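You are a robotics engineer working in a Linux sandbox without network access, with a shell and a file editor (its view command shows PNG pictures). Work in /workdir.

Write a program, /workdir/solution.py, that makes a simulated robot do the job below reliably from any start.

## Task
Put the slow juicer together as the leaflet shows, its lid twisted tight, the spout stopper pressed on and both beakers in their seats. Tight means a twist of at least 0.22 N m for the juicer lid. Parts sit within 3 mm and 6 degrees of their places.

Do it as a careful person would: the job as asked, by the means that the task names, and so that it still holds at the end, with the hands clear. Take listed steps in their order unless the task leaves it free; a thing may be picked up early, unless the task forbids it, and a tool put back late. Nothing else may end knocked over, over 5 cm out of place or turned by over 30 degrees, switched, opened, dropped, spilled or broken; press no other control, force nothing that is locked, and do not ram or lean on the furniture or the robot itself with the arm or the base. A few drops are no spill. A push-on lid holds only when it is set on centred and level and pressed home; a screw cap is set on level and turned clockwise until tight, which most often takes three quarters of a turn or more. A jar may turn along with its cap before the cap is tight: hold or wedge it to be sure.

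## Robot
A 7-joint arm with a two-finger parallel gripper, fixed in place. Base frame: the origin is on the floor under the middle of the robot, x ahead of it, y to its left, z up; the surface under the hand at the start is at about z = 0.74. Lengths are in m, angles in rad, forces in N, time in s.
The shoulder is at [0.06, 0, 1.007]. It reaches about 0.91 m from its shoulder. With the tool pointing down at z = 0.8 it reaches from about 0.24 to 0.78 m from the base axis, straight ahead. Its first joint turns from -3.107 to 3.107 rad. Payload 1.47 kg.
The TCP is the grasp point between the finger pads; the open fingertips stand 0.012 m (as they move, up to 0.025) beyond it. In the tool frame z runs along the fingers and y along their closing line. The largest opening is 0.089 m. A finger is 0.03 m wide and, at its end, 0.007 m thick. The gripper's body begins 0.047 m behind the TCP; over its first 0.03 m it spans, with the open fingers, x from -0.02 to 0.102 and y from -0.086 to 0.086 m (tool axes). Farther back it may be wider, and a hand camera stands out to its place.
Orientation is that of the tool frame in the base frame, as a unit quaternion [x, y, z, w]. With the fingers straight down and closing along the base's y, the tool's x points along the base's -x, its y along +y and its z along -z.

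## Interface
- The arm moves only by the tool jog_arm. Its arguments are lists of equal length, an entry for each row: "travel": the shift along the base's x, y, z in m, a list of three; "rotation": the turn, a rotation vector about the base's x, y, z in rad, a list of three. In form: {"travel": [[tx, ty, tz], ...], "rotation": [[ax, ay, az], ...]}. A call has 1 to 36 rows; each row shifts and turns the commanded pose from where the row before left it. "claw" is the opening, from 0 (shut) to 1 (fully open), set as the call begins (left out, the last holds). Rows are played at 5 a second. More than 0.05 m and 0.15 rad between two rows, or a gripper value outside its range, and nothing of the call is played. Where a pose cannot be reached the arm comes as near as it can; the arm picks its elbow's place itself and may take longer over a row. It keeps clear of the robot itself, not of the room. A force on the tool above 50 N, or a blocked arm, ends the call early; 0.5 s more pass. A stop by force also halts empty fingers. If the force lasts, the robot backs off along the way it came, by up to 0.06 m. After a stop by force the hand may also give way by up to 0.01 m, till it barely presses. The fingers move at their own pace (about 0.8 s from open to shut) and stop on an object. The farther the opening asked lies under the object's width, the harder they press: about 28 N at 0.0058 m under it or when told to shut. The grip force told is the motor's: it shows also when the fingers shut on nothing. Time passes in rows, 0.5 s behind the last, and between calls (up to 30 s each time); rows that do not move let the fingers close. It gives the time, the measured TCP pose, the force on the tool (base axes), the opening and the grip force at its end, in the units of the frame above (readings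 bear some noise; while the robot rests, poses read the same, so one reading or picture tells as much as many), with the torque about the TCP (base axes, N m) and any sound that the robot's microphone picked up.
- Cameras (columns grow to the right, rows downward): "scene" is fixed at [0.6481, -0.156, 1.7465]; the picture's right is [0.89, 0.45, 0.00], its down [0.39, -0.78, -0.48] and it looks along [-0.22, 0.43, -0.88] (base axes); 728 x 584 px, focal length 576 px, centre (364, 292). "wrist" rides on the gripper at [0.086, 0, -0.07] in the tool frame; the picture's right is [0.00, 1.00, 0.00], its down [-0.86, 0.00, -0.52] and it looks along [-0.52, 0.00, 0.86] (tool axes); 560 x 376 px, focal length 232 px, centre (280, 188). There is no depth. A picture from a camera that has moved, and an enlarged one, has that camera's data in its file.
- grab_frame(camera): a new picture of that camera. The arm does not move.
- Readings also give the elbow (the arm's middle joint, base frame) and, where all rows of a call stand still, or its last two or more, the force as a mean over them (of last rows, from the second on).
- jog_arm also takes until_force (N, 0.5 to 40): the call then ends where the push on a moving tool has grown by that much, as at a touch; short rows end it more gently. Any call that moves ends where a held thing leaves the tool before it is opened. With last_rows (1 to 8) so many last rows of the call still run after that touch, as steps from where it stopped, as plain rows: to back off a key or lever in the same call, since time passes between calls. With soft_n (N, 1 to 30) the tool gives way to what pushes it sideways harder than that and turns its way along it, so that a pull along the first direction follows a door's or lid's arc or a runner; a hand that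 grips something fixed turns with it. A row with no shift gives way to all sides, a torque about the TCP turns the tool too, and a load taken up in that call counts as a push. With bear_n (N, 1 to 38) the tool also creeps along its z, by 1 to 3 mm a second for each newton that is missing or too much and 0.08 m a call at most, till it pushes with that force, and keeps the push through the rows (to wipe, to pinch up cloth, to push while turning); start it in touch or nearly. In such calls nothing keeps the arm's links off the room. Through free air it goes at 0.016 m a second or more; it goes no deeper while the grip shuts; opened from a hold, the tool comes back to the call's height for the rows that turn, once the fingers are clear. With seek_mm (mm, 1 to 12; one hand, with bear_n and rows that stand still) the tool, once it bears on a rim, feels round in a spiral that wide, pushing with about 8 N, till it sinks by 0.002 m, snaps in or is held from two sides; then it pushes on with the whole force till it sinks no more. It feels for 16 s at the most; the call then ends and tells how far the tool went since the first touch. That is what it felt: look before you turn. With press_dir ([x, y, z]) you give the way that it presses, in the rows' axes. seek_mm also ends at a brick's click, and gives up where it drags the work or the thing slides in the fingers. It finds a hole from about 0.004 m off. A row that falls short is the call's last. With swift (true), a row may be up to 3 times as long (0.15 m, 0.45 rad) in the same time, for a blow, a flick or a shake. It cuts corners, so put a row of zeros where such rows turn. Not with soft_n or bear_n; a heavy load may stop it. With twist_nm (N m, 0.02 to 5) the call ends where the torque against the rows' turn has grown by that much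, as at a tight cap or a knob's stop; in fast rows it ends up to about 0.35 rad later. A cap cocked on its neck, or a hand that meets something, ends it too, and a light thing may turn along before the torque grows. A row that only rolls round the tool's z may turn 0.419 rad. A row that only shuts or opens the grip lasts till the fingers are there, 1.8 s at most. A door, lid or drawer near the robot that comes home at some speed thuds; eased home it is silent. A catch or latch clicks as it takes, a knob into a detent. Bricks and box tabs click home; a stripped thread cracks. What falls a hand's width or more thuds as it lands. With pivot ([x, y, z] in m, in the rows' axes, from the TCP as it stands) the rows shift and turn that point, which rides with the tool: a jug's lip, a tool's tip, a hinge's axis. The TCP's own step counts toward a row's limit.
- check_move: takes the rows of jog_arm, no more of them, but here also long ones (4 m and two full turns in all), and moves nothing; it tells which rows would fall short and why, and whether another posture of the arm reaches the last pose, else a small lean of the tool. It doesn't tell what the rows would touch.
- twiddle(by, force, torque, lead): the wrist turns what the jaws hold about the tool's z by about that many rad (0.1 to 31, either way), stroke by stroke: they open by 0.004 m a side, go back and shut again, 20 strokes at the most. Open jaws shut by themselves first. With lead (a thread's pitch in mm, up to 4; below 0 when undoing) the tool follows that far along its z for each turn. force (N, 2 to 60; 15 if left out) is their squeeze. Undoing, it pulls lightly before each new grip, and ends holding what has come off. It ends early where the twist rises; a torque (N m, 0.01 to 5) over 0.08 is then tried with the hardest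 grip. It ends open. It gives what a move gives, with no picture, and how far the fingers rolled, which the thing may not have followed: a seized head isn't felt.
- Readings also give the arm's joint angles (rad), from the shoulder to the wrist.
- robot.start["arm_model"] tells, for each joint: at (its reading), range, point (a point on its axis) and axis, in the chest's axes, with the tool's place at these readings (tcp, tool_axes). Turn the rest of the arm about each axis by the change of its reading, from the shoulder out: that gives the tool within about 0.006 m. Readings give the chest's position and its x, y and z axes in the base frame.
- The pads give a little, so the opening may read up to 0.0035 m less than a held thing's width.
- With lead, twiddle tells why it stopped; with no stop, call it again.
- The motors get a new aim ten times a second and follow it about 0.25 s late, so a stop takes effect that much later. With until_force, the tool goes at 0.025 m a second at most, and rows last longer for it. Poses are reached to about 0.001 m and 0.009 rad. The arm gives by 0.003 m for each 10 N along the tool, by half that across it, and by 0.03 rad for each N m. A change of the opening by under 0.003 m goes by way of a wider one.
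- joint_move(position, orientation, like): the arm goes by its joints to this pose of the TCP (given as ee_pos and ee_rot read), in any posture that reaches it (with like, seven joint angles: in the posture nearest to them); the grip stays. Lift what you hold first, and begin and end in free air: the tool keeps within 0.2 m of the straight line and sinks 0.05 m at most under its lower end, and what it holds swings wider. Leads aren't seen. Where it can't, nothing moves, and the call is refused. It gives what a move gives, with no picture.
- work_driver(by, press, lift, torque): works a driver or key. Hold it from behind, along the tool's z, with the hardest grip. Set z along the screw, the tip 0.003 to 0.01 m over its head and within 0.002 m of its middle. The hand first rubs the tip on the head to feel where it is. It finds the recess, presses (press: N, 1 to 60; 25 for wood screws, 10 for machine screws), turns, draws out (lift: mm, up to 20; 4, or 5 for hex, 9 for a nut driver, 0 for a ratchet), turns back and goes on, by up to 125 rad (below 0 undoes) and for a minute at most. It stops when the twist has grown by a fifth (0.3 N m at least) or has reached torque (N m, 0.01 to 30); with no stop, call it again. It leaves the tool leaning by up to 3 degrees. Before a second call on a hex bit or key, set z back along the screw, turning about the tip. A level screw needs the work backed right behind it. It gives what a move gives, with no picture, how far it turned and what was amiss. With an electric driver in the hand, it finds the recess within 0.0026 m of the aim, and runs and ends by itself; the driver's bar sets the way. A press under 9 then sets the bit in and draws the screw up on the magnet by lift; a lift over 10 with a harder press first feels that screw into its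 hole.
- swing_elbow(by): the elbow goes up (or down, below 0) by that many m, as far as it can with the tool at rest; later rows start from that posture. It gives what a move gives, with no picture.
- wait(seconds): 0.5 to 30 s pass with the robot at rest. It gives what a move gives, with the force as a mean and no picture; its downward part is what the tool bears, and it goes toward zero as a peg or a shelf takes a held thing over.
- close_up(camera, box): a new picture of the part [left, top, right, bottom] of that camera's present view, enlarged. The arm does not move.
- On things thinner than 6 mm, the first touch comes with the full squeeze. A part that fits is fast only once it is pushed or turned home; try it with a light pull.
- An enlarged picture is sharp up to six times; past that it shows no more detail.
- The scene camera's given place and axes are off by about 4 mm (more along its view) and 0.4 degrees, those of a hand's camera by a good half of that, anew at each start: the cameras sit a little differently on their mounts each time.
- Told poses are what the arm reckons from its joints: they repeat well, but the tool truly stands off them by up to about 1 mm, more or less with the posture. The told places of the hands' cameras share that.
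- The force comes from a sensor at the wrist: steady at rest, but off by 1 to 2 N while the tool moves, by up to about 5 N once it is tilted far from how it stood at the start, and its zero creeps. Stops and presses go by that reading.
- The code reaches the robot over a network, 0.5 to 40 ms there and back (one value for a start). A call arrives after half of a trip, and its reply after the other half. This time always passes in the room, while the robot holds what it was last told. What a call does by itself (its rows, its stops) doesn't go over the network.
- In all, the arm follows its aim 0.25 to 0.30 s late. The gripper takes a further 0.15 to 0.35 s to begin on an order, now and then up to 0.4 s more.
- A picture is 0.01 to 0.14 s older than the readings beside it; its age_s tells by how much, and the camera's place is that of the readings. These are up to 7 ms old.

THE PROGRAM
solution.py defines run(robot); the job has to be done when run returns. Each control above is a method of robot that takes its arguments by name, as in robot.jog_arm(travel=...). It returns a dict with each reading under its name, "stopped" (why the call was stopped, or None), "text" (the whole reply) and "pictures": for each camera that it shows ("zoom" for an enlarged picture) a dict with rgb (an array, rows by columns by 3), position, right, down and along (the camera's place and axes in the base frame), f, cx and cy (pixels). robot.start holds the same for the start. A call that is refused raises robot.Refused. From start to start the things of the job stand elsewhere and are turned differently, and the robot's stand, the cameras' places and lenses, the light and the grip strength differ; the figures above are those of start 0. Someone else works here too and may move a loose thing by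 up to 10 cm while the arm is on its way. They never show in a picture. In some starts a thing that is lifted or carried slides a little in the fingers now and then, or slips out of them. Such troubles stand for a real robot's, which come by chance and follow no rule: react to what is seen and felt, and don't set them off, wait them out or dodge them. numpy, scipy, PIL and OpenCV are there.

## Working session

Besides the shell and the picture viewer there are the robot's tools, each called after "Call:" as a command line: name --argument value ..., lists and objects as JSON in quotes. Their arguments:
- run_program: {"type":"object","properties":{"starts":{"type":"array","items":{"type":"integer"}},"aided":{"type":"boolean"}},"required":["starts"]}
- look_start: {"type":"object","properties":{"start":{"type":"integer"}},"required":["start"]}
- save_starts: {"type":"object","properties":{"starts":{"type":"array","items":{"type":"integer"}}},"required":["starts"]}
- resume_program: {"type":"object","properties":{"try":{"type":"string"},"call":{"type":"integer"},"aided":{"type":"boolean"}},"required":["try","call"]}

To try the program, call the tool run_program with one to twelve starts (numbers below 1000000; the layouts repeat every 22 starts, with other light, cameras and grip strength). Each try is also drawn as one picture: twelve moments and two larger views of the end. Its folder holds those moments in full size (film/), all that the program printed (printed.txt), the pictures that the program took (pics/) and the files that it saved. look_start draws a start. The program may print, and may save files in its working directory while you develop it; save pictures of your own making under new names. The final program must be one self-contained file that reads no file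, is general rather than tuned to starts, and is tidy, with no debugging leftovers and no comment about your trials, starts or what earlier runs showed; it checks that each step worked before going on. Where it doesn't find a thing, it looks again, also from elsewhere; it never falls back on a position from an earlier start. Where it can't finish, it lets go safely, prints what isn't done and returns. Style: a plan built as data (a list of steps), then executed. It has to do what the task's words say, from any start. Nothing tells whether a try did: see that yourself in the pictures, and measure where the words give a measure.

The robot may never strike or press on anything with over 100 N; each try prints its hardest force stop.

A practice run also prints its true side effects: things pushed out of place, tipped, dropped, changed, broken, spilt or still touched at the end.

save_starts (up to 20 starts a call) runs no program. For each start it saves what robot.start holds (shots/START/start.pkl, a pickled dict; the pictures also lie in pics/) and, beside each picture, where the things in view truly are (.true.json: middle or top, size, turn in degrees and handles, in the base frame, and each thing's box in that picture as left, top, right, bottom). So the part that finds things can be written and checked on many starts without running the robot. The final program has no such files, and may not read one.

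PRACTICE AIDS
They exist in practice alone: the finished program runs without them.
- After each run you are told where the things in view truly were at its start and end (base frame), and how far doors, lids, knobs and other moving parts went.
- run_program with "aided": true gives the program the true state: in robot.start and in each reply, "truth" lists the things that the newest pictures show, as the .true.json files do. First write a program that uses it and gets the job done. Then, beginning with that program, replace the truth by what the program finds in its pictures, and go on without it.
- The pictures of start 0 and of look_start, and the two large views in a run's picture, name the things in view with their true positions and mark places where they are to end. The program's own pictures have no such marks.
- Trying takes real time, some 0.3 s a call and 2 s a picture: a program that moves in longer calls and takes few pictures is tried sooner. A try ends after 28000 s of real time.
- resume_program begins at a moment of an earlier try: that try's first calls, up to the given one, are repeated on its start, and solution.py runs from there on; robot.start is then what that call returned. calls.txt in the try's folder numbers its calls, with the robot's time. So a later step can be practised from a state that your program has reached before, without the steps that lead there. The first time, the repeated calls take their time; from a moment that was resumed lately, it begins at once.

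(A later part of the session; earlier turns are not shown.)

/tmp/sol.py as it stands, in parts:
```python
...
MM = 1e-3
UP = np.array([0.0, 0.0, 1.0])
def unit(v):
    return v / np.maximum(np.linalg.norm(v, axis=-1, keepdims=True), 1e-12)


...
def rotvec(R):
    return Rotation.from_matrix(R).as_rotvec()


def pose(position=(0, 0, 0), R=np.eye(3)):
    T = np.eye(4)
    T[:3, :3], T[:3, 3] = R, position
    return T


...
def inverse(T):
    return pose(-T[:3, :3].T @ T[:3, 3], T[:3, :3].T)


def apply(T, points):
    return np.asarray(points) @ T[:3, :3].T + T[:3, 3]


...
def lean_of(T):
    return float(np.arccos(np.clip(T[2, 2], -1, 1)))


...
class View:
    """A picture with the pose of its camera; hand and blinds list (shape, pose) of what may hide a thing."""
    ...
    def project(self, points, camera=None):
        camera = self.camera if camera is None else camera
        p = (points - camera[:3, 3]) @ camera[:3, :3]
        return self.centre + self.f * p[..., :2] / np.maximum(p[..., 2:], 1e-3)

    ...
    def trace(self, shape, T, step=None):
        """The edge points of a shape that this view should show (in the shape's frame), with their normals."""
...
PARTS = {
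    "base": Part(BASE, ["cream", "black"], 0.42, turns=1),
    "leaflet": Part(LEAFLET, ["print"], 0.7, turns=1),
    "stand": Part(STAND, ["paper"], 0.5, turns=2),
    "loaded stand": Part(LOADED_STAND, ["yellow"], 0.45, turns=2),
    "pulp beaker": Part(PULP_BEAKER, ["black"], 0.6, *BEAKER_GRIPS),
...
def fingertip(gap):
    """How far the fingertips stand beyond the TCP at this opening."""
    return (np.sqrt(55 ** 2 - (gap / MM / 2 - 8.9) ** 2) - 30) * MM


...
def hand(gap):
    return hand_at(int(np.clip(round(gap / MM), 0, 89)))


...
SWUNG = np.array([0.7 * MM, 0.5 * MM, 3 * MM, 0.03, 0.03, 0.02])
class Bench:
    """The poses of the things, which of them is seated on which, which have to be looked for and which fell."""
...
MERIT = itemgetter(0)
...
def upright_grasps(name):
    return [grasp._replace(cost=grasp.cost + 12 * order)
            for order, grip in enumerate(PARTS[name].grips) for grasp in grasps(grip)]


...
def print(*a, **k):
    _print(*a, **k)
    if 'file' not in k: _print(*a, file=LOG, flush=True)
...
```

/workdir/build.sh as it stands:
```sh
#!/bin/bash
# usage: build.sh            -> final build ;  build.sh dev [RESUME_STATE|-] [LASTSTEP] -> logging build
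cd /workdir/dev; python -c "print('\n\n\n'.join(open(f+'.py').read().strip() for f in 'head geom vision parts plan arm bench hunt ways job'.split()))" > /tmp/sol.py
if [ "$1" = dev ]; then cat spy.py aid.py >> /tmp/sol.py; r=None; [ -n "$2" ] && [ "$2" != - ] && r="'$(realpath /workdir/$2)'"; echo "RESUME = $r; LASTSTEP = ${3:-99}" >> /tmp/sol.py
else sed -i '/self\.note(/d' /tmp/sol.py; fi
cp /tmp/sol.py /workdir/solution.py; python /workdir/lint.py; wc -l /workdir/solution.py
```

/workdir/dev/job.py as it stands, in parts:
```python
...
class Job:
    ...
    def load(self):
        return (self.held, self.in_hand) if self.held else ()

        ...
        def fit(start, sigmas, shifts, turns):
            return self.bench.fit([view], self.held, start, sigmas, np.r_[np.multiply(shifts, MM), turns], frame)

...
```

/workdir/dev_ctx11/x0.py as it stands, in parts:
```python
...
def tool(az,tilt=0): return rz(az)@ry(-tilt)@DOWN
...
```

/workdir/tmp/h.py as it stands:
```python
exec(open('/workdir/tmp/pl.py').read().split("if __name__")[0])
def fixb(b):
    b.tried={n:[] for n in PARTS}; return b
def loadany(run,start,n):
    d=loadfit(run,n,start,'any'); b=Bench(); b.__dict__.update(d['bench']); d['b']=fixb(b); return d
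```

```bash
cd /workdir; cat > tmp/cg.py <<'E'
exec(open('/workdir/tmp/h.py').read())
def ld(f,gap):
    j=json.load(open(f+'.json')); j['rgb']=cv2.imread(f+'.png')[...,::-1]; v=View(j); v.hand=[(hand(gap),v.tool)]; return v
b=Bench(); b.lost=set(); ims=[]
for n in (272,275,279):
    v=ld(f'runs/030_start85/pics/{n}_zoom',0.005)
    out=[]
    for k,g in enumerate(upright_grasps('cage')):
        T=v.tool@inverse(g.pose)
        if lean_of(T)>0.1: continue
        closing=v.tool[:3,1]; level=unit(np.cross(UP,closing))
        frame=pose(apply(v.tool,[0,0,fingertip(0.005)-g.pivot]),np.c_[level,closing,np.cross(level,closing)])
        T0=T
        for shifts,turns in [((0,1,12),(0.06,0,0.15)),((2,1,1),(0.03,0.15,0.06))]:
            T,s=b.fit([v],'cage',T,SWUNG,np.r_[np.multiply(shifts,MM),turns],frame)
        s1=s; T=T0
        for shifts,turns in [((4,4,14),(0.0,0.3,0.0)),((2,3,4),(0.15,0.1,0.15)),((2,1,1),(0.03,0.15,0.06))]:
            T,s=b.fit([v],'cage',T,SWUNG*3,np.r_[np.multiply(shifts,MM),turns],frame)
        d=inverse(frame)@T@inverse(T0)@frame
        print(n,k,round(s1,2),round(s,2),(d[:3,3]*1e3).round(1),np.degrees(rotvec(d[:3,:3])).round(1)); out.append((s,T))
    T=max(out,key=MERIT)[1]
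    im=np.ascontiguousarray(v.rgb.astype(np.uint8)[...,::-1]); p,_=v.trace(PARTS['cage'].shape,T)
    for u in v.project(apply(T,p)): cv2.circle(im,(int(u[0]),int(u[1])),1,(255,0,255),-1)
    ims.append(im)
cv2.imwrite('tmp/cg.png',np.hstack(ims))
E
python tmp/cg.py
```

```text
272 2 0.24 0.61 [ 0.4  0.  10.8] [ 9.9 -7.   8.2]
272 3 0.17 0.22 [ -0.1  -2.1 -11. ] [ -0.1 -13.8  -0.1]
275 2 0.25 0.58 [-6.3 -0.3  9.9] [10.2 -6.1 -0.6]
275 3 0.2 0.19 [ -3.1  -0.2 -15.1] [ -0.4 -10.2   0.6]
279 2 0.18 0.5 [-0.7 -0.7  9.8] [ 9.6 -6.5  6.4]
279 3 0.15 0.22 [ -1.3  -2.2 -12. ] [-0.2 -9.8  0. ]
```

View /workdir/tmp/cg.png

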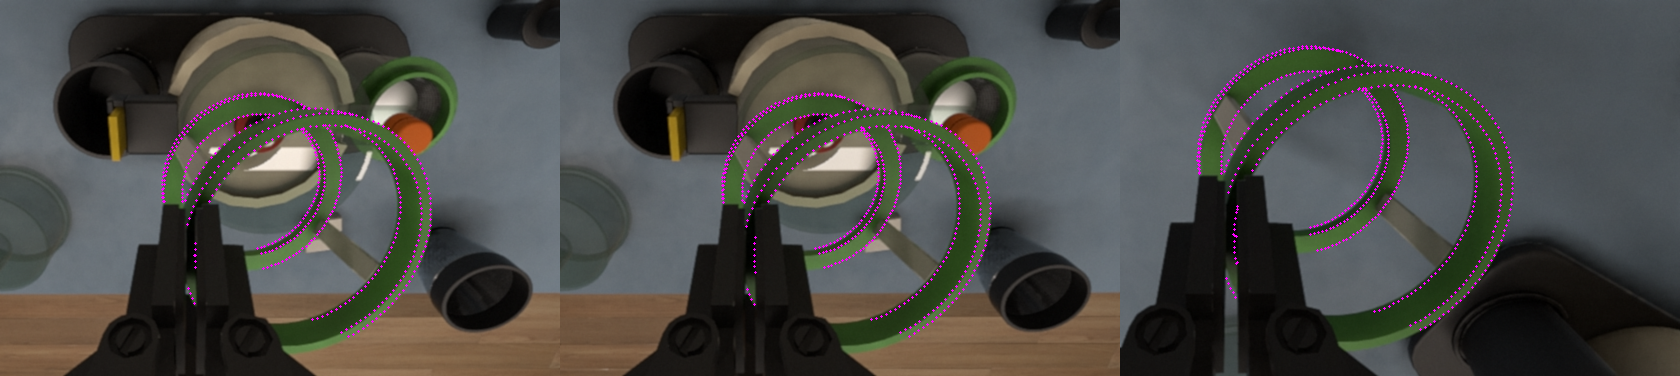

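```bash
cd /workdir; ./build.sh; cp solution.py tmp/final_b.py; awk 'length>120' solution.py | wc -l; grep -nE "note\(|print\(|open\(|pickle" solution.py; python -c "import ast;ast.parse(open('solution.py').read())"; free -m
```

```text
2039 /workdir/solution.py
0
2028:            print(f"{step.action} {step.part}: {trouble}")
2037:            print("Not done:", "; ".join(f"{s.action} {s.part}" for s in PLAN[done:-1]))
2039:    print("The juicer is put together.")
               total        used        free      shared  buff/cache   available
Mem:            3984         427        2651          13        1175        3557
Swap:              0           0           0
```

Call:
run_program --starts '[86,87,88,89,90,91,92,93]'

```text
start 86: the program ran to its end; ended at 629 s after 398 calls; force stops 0; side effects: none; picture: runs/033_start86/film.png
truly, at the start (base frame, m): juicer base middle [0.497, 0.408, 0.815], turned -50.0 degrees; juice beaker middle [0.132, 0.714, 0.78], turned 53.0 degrees; pulp beaker middle [0.599, -0.043, 0.78], turned 108.0 degrees; juice sieve middle [0.233, 0.319, 0.755], turned 26.0 degrees; juicer bowl middle [0.326, 0.624, 0.767], turned 140.0 degrees; pulp gate middle [0.378, 0.19, 0.762], turned -84.0 degrees; sealing ring middle [0.277, 0.454, 0.746], turned 126.0 degrees; wiper cage middle [0.635, 0.22, 0.773], turned 137.0 degrees; strainer basket middle [0.748, 0.306, 0.781], turned 0.0 degrees; juicer auger middle [0.627, 0.076, 0.782], turned 121.0 degrees; feed hopper middle [0.011, 0.559, 0.76], turned -36.0 degrees; food pusher middle [0.396, 0.274, 0.783], turned -166.0 degrees; spout stopper middle [0.42, 0.106, 0.75], turned 166.0 degrees; juicer lid middle [0.206, 0.542, 0.79], turned -46.0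 degrees; small drying stand middle [0.378, 0.19, 0.746], turned -84.0 degrees
truly, at the end (base frame, m): juicer base middle [0.497, 0.408, 0.815], turned -50.0 degrees; juice beaker middle [0.565, 0.326, 0.793], turned 63.0 degrees; pulp beaker middle [0.429, 0.489, 0.793], turned -138.0 degrees; juice sieve middle [0.566, 0.326, 0.83], turned -54.0 degrees; juicer bowl middle [0.498, 0.407, 0.882], turned -52.0 degrees; pulp gate middle [0.443, 0.477, 0.877], turned 38.0 degrees; wiper cage middle [0.496, 0.408, 0.893], turned 160.0 degrees; strainer basket middle [0.496, 0.408, 0.901], turned 8.0 degrees; juicer auger middle [0.496, 0.407, 0.916], turned 145.0 degrees; feed hopper middle [0.496, 0.408, 1.008], turned 6.0 degrees; food pusher middle [0.496, 0.409, 1.004], turned -153.0 degrees; spout stopper middle [0.549, 0.342, 0.881], turned 99.0 degrees; juicer lid middle [0.496, 0.408, 0.952], turned 103.0 degrees; small drying stand middle [0.378, 0.191, 0.746], turned -84.0 degrees
The juicer is put together.

start 87: the program ran to its end; ended at 689 s after 416 calls; force stops 0; side effects: none; picture: runs/033_start87/film.png
truly, at the start (base frame, m): juicer base middle [0.478, 0.472, 0.815], turned 130.0 degrees; juice beaker middle [0.079, 0.813, 0.78], turned 1.0 degrees; pulp beaker middle [0.83, 0.178, 0.78], turned 103.0 degrees; juice sieve middle [0.258, 0.422, 0.755], turned 151.0 degrees; juicer bowl middle [0.311, 0.711, 0.767], turned -49.0 degrees; pulp gate middle [0.333, 0.358, 0.762], turned -59.0 degrees; sealing ring middle [0.387, 0.317, 0.746], turned 143.0 degrees; wiper cage middle [0.795, 0.39, 0.773], turned 138.0 degrees; strainer basket middle [0.562, 0.183, 0.781], turned -26.0 degrees; juicer auger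 middle [0.669, 0.06, 0.782], turned -158.0 degrees; feed hopper middle [0.102, 0.646, 0.76], turned -57.0 degrees; food pusher middle [0.586, 0.286, 0.783], turned -51.0 degrees; spout stopper middle [0.285, 0.512, 0.75], turned -63.0 degrees; juicer lid middle [0.215, 0.61, 0.79], turned -45.0 degrees; small drying stand middle [0.333, 0.358, 0.746], turned -59.0 degrees
truly, at the end (base frame, m): juicer base middle [0.478, 0.472, 0.815], turned 130.0 degrees; juice beaker middle [0.411, 0.554, 0.793], turned -109.0 degrees; pulp beaker middle [0.547, 0.391, 0.793], turned -172.0 degrees; juice sieve middle [0.411, 0.555, 0.83], turned -169.0 degrees; juicer bowl middle [0.477, 0.474, 0.882], turned 128.0 degrees; pulp gate middle [0.532, 0.404, 0.877], turned -142.0 degrees; wiper cage middle [0.478, 0.472, 0.893], turned 149.0 degrees; strainer basket middle [0.478, 0.473, 0.901], turned -3.0 degrees; juicer auger middle [0.478, 0.472, 0.916], turned -105.0 degrees; feed hopper middle [0.477, 0.472, 1.008], turned -29.0 degrees; food pusher middle [0.477, 0.473, 1.004], turned -38.0 degrees; spout stopper middle [0.425, 0.539, 0.881], turned -23.0 degrees; juicer lid middle [0.478, 0.472, 0.952], turned 119.0 degrees; small drying stand middle [0.333, 0.359, 0.746], turned -59.0 degrees
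The juicer is put together.

start 88: the program ran to its end; ended at 635 s after 404 calls; force stops 0; side effects: none; picture: runs/033_start88/film.png
truly, at the start (base frame, m): juicer base middle [0.408, 0.485, 0.815], turned 143.0 degrees; juice beaker middle [0.076, 0.801, 0.78], turned -113.0 degrees; pulp beaker middle [0.691, 0.026, 0.78], turned -23.0 degrees; juice sieve middle [0.2, 0.359, 0.755], turned 164.0 degrees; juicer bowl middle [0.272, 0.785, 0.767], turned 44.0 degrees; pulp gate middle [0.32, 0.373, 0.762], turned -12.0 degrees; sealing ring middle [0.337, 0.286, 0.746], turned 58.0 degrees; wiper cage middle [0.63, 0.34, 0.773], turned 34.0 degrees; strainer basket middle [0.574, 0.198, 0.781], turned -15.0 degrees; juicer auger middle [0.803, 0.219, 0.782], turned 117.0 degrees; feed hopper middle [-0.01, 0.704, 0.76], turned -136.0 degrees; food pusher middle [0.449, 0.234, 0.783], turned -171.0 degrees; spout stopper middle [0.339, 0.215, 0.75], turned 170.0 degrees; juicer lid middle [0.127, 0.552, 0.79], turned 50.0 degrees; small drying stand middle [0.32, 0.373, 0.746], turned -12.0 degrees
truly, at the end (base frame, m): juicer base middle [0.408, 0.485, 0.815], turned 143.0 degrees; juice beaker middle [0.323, 0.55, 0.793], turned 150.0 degrees; pulp beaker middle [0.492, 0.421, 0.793], turned -45.0 degrees; juice sieve middle [0.323, 0.55, 0.83], turned -158.0 degrees; juicer bowl middle [0.405, 0.487, 0.882], turned 143.0 degrees; pulp gate middle [0.476, 0.433, 0.877], turned -127.0 degrees; wiper cage middle [0.407, 0.486, 0.893], turned 60.0 degrees; strainer basket middle [0.407, 0.485, 0.901], turned 24.0 degrees; juicer auger middle [0.408, 0.484, 0.916], turned 155.0 degrees; feed hopper middle [0.407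, 0.485, 1.008], turned -164.0 degrees; food pusher middle [0.408, 0.485, 1.004], turned -139.0 degrees; spout stopper middle [0.339, 0.537, 0.881], turned -91.0 degrees; juicer lid middle [0.407, 0.485, 0.952], turned -162.0 degrees; small drying stand middle [0.321, 0.373, 0.746], turned -12.0 degrees
The juicer is put together.

start 89: the program ran to its end; ended at 659 s after 419 calls; force stops 0; side effects: none; picture: runs/033_start89/film.png
truly, at the start (base frame, m): juicer base middle [0.444, 0.395, 0.815], turned -40.0 degrees; juice beaker middle [0.143, 0.738, 0.78], turned -142.0 degrees; pulp beaker middle [0.518, 0.111, 0.78], turned -141.0 degrees; juice sieve middle [0.26, 0.358, 0.755], turned 179.0 degrees; juicer bowl middle [0.25, 0.617, 0.767], turned -51.0 degrees; pulp gate middle [0.382, 0.194, 0.762], turned -49.0 degrees; sealing ring middle [0.678, 0.315, 0.746], turned -88.0 degrees; wiper cage middle [0.783, 0.26, 0.773], turned -138.0 degrees; strainer basket middle [0.6, 0.203, 0.781], turned -117.0 degrees; juicer auger middle [0.562, 0.002, 0.782], turned 90.0 degrees; feed hopper middle [0.063, 0.597, 0.76], turned -150.0 degrees; food pusher middle [0.798, 0.097, 0.783], turned 17.0 degrees; spout stopper middle [0.457, 0.56, 0.75], turned 101.0 degrees; juicer lid middle [0.164, 0.477, 0.79], turned -144.0 degrees; small drying stand middle [0.382, 0.194, 0.746], turned -49.0 degrees; slow juicer leaflet middle [0.552, 0.685, 0.873], turned -52.0 degrees
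truly, at the end (base frame, m): juicer base middle [0.445, 0.395, 0.815], turned -40.0 degrees; juice beaker middle [0.527, 0.327, 0.793], turned -122.0 degrees; pulp beaker middle [0.364, 0.463, 0.793], turned -31.0 degrees; juice sieve middle [0.527, 0.328, 0.83], turned 94.0 degrees; juicer bowl middle [0.446, 0.394, 0.882], turned -41.0 degrees; pulp gate middle [0.378, 0.451, 0.877], turned 50.0 degrees; wiper cage middle [0.444, 0.395, 0.893], turned -88.0 degrees; strainer basket middle [0.444, 0.395, 0.901], turned -83.0 degrees; juicer auger middle [0.444, 0.394, 0.916], turned 140.0 degrees; feed hopper middle [0.444, 0.395, 1.008], turned 164.0 degrees; food pusher middle [0.444, 0.395, 1.004], turned 61.0 degrees; spout stopper middle [0.509, 0.34, 0.881], turned -178.0 degrees; juicer lid middle [0.444, 0.395, 0.952], turned 15.0 degrees; small drying stand middle [0.381, 0.194, 0.746], turned -50.0 degrees
The juicer is put together.

start 90: the program ran to its end; ended at 659 s after 390 calls; force stops 0; side effects: none; picture: runs/033_start90/film.png
truly, at the start (base frame, m): juicer base middle [0.523, 0.393, 0.815], turned -30.0 degrees; juice beaker middle [0.165, 0.628, 0.78], turned -35.0 degrees; pulp beaker middle [0.779, 0.032, 0.78], turned 56.0 degrees; juice sieve middle [0.178, 0.411, 0.755], turned -50.0 degrees; juicer bowl middle [0.303, 0.723, 0.767], turned 105.0 degrees; pulp gate middle [0.402, 0.215, 0.762], turned -8.0 degrees; sealing ring middle [0.631, 0.162, 0.746], turned 126.0 degrees; wiper cage middle [0.828, 0.231, 0.773], turned -91.0 degrees; strainer basket middle [0.554, 0.129, 0.781], turned -131.0 degrees; juicer auger middle [0.7, -0.073, 0.782], turned -133.0 degrees; feed hopper middle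 [0.079, 0.527, 0.76], turned -48.0 degrees; food pusher middle [0.744, 0.106, 0.783], turned 44.0 degrees; spout stopper middle [0.315, 0.37, 0.75], turned -36.0 degrees; juicer lid middle [0.241, 0.531, 0.79], turned -45.0 degrees; small drying stand middle [0.402, 0.215, 0.746], turned -8.0 degrees
truly, at the end (base frame, m): juicer base middle [0.523, 0.393, 0.815], turned -30.0 degrees; juice beaker middle [0.615, 0.34, 0.793], turned -124.0 degrees; pulp beaker middle [0.431, 0.446, 0.793], turned 71.0 degrees; juice sieve middle [0.615, 0.34, 0.83], turned -138.0 degrees; juicer bowl middle [0.525, 0.392, 0.882], turned -30.0 degrees; pulp gate middle [0.448, 0.436, 0.877], turned 60.0 degrees; wiper cage middle [0.523, 0.393, 0.893], turned -92.0 degrees; strainer basket middle [0.524, 0.392, 0.901], turned -101.0 degrees; juicer auger middle [0.524, 0.393, 0.916], turned -88.0 degrees; feed hopper middle [0.523, 0.392, 1.008], turned -134.0 degrees; food pusher middle [0.523, 0.393, 1.004], turned 63.0 degrees; spout stopper middle [0.596, 0.35, 0.881], turned -142.0 degrees; juicer lid middle [0.523, 0.393, 0.952], turned 93.0 degrees; small drying stand middle [0.402, 0.215, 0.746], turned -8.0 degrees
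The juicer is put together.

start 91: the program ran to its end; ended at 682 s after 429 calls; force stops 0; side effects: none; picture: runs/033_start91/film.png
truly, at the start (base frame, m): juicer base middle [0.476, 0.466, 0.815], turned -55.0 degrees; juice beaker middle [0.205, 0.647, 0.78], turned 111.0 degrees; pulp beaker middle [0.754, -0.008, 0.78], turned -64.0 degrees; juice sieve middle [0.318, 0.384, 0.755], turned 131.0 degrees; juicer bowl middle [0.326, 0.738, 0.767], turned -32.0 degrees; pulp gate middle [0.419, 0.201, 0.762], turned -29.0 degrees; sealing ring middle [0.551, 0.198, 0.746], turned -63.0 degrees; wiper cage middle [0.741, 0.236, 0.773], turned -163.0 degrees; strainer basket middle [0.622, 0.145, 0.781], turned -150.0 degrees; juicer auger middle [0.621, 0.301, 0.782], turned -55.0 degrees; feed hopper middle [0.007, 0.66, 0.76], turned 113.0 degrees; food pusher middle [0.459, 0.268, 0.783], turned -54.0 degrees; spout stopper middle [0.394, 0.299, 0.75], turned -170.0 degrees; juicer lid middle [0.165, 0.461, 0.79], turned -61.0 degrees; small drying stand middle [0.419, 0.201, 0.746], turned -29.0 degrees
truly, at the end (base frame, m): juicer base middle [0.476, 0.466, 0.815], turned -55.0 degrees; juice beaker middle [0.538, 0.38, 0.793], turned -3.0 degrees; pulp beaker middle [0.415, 0.553, 0.793], turned 61.0 degrees; juice sieve middle [0.538, 0.379, 0.83], turned 172.0 degrees; juicer bowl middle [0.477, 0.465, 0.882], turned -56.0 degrees; pulp gate middle [0.427, 0.539, 0.877], turned 34.0 degrees; wiper cage middle [0.476, 0.467, 0.893], turned -158.0 degrees; strainer basket middle [0.476, 0.467, 0.901], turned -116.0 degrees; juicer auger middle [0.475, 0.466, 0.916], turned -20.0 degrees; feed hopper middle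 [0.476, 0.466, 1.008], turned 62.0 degrees; food pusher middle [0.476, 0.466, 1.004], turned -31.0 degrees; spout stopper middle [0.523, 0.396, 0.881], turned -61.0 degrees; juicer lid middle [0.476, 0.467, 0.952], turned 99.0 degrees; small drying stand middle [0.419, 0.201, 0.746], turned -29.0 degrees
The juicer is put together.

start 92: the program ran to its end; ended at 618 s after 388 calls; force stops 0; side effects: none; picture: runs/033_start92/film.png
truly, at the start (base frame, m): juicer base middle [0.462, 0.378, 0.815], turned -45.0 degrees; juice beaker middle [0.137, 0.624, 0.78], turned -32.0 degrees; pulp beaker middle [0.66, -0.015, 0.78], turned -23.0 degrees; juice sieve middle [0.351, 0.247, 0.755], turned -59.0 degrees; juicer bowl middle [0.337, 0.657, 0.767], turned 53.0 degrees; pulp gate middle [0.446, 0.169, 0.762], turned -44.0 degrees; sealing ring middle [0.3, 0.364, 0.746], turned 54.0 degrees; wiper cage middle [0.818, 0.139, 0.773], turned 150.0 degrees; strainer basket middle [0.553, 0.135, 0.781], turned 7.0 degrees; juicer auger middle [0.433, 0.051, 0.782], turned 171.0 degrees; feed hopper middle [0.031, 0.561, 0.76], turned -17.0 degrees; food pusher middle [0.671, 0.227, 0.783], turned -91.0 degrees; spout stopper middle [0.603, 0.392, 0.75], turned 45.0 degrees; juicer lid middle [0.189, 0.434, 0.79], turned -47.0 degrees
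truly, at the end (base frame, m): juicer base middle [0.462, 0.378, 0.815], turned -45.0 degrees; juice beaker middle [0.537, 0.303, 0.793], turned -152.0 degrees; pulp beaker middle [0.388, 0.453, 0.793], turned 97.0 degrees; juice sieve middle [0.537, 0.303, 0.83], turned -89.0 degrees; juicer bowl middle [0.463, 0.377, 0.882], turned -46.0 degrees; pulp gate middle [0.401, 0.441, 0.877], turned 45.0 degrees; wiper cage middle [0.462, 0.379, 0.893], turned -151.0 degrees; strainer basket middle [0.462, 0.378, 0.901], turned 37.0 degrees; juicer auger middle [0.462, 0.378, 0.916], turned -160.0 degrees; feed hopper middle [0.462, 0.379, 1.008], turned -73.0 degrees; food pusher middle [0.462, 0.378, 1.004], turned -58.0 degrees; spout stopper middle [0.521, 0.318, 0.881], turned -91.0 degrees; juicer lid middle [0.462, 0.379, 0.952], turned 108.0 degrees; small drying stand middle [0.447, 0.168, 0.746], turned -44.0 degrees
The juicer is put together.

start 93: the program ran to its end; ended at 640 s after 393 calls; force stops 0; side effects: none; picture: runs/033_start93/film.png
truly, at the start (base frame, m): juicer base middle [0.432, 0.38, 0.815], turned -37.0 degrees; juice beaker middle [0.268, 0.62, 0.78], turned -28.0 degrees; pulp beaker middle [0.724, 0.054, 0.78], turned 17.0 degrees; juice sieve middle [0.218, 0.332, 0.755], turned 124.0 degrees; juicer bowl middle [0.395, 0.752, 0.767], turned -97.0 degrees; pulp gate middle [0.394, 0.243, 0.762], turned -53.0 degrees; sealing ring middle [0.543, 0.05, 0.746], turned 42.0 degrees; wiper cage middle [0.7, 0.269, 0.773], turned -149.0 degrees; strainer basket middle [0.614, 0.165, 0.781], turned -29.0 degrees; juicer auger middle [0.435, 0.051, 0.782], turned 158.0 degrees; feed hopper middle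 [0.069, 0.63, 0.76], turned 13.0 degrees; food pusher middle [0.405, 0.157, 0.783], turned -11.0 degrees; spout stopper middle [0.294, 0.259, 0.75], turned -172.0 degrees; juicer lid middle [0.122, 0.436, 0.79], turned 136.0 degrees; small drying stand middle [0.394, 0.243, 0.746], turned -53.0 degrees
truly, at the end (base frame, m): juicer base middle [0.432, 0.38, 0.815], turned -37.0 degrees; juice beaker middle [0.516, 0.317, 0.793], turned -126.0 degrees; pulp beaker middle [0.347, 0.445, 0.793], turned 144.0 degrees; juice sieve middle [0.516, 0.317, 0.83], turned 57.0 degrees; juicer bowl middle [0.434, 0.379, 0.882], turned -38.0 degrees; pulp gate middle [0.364, 0.434, 0.877], turned 52.0 degrees; wiper cage middle [0.432, 0.38, 0.893], turned -127.0 degrees; strainer basket middle [0.433, 0.38, 0.901], turned 7.0 degrees; juicer auger middle [0.433, 0.38, 0.916], turned -166.0 degrees; feed hopper middle [0.432, 0.38, 1.008], turned -23.0 degrees; food pusher middle [0.432, 0.38, 1.004], turned -3.0 degrees; spout stopper middle [0.499, 0.328, 0.881], turned 90.0 degrees; juicer lid middle [0.432, 0.38, 0.952], turned -62.0 degrees; small drying stand middle [0.395, 0.243, 0.746], turned -53.0 degrees
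The juicer is put together.
```

View /workdir/runs/033_start89/film.png

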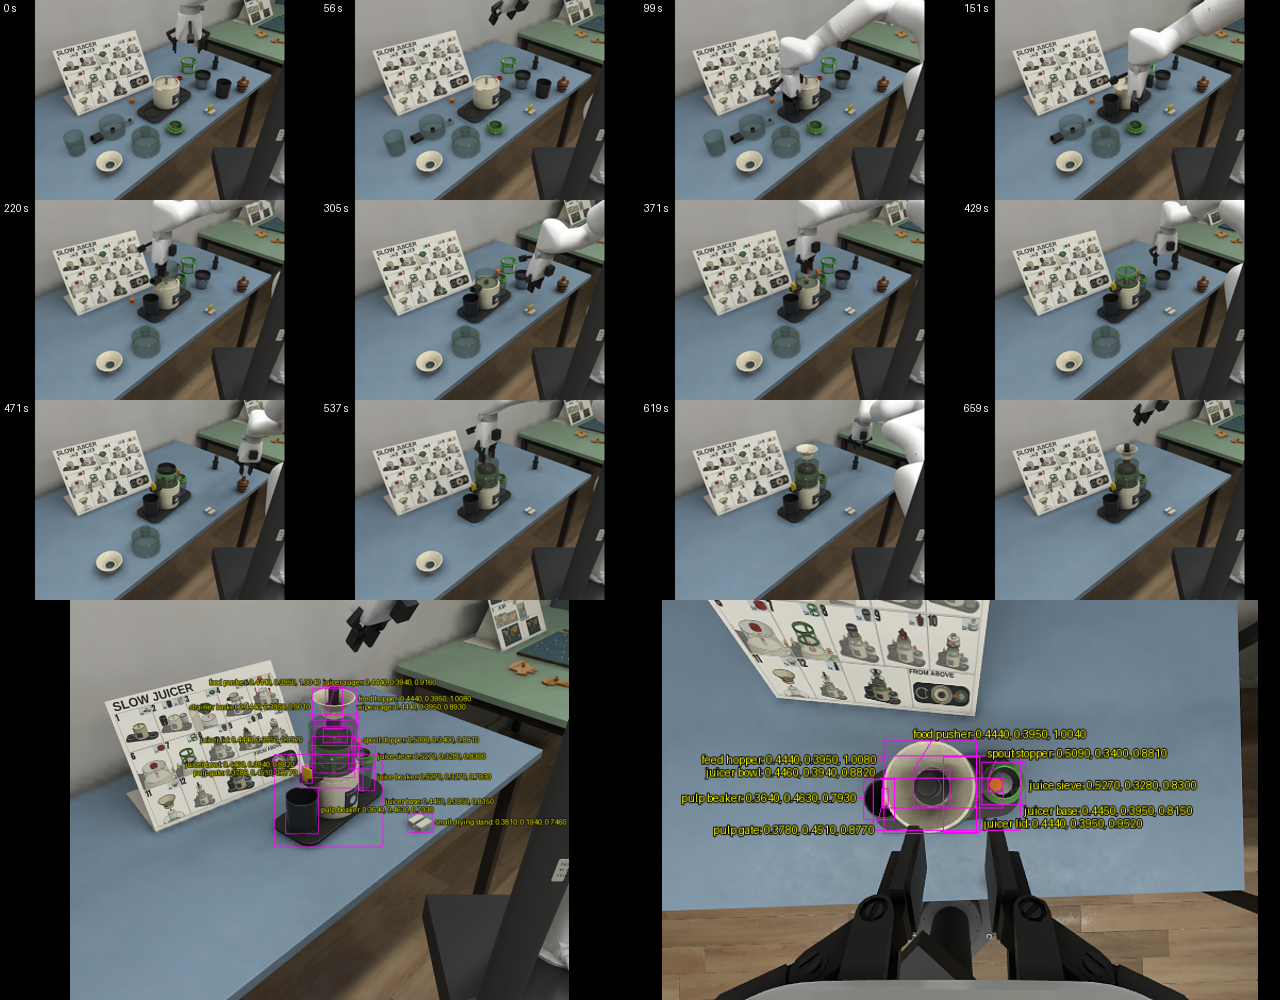

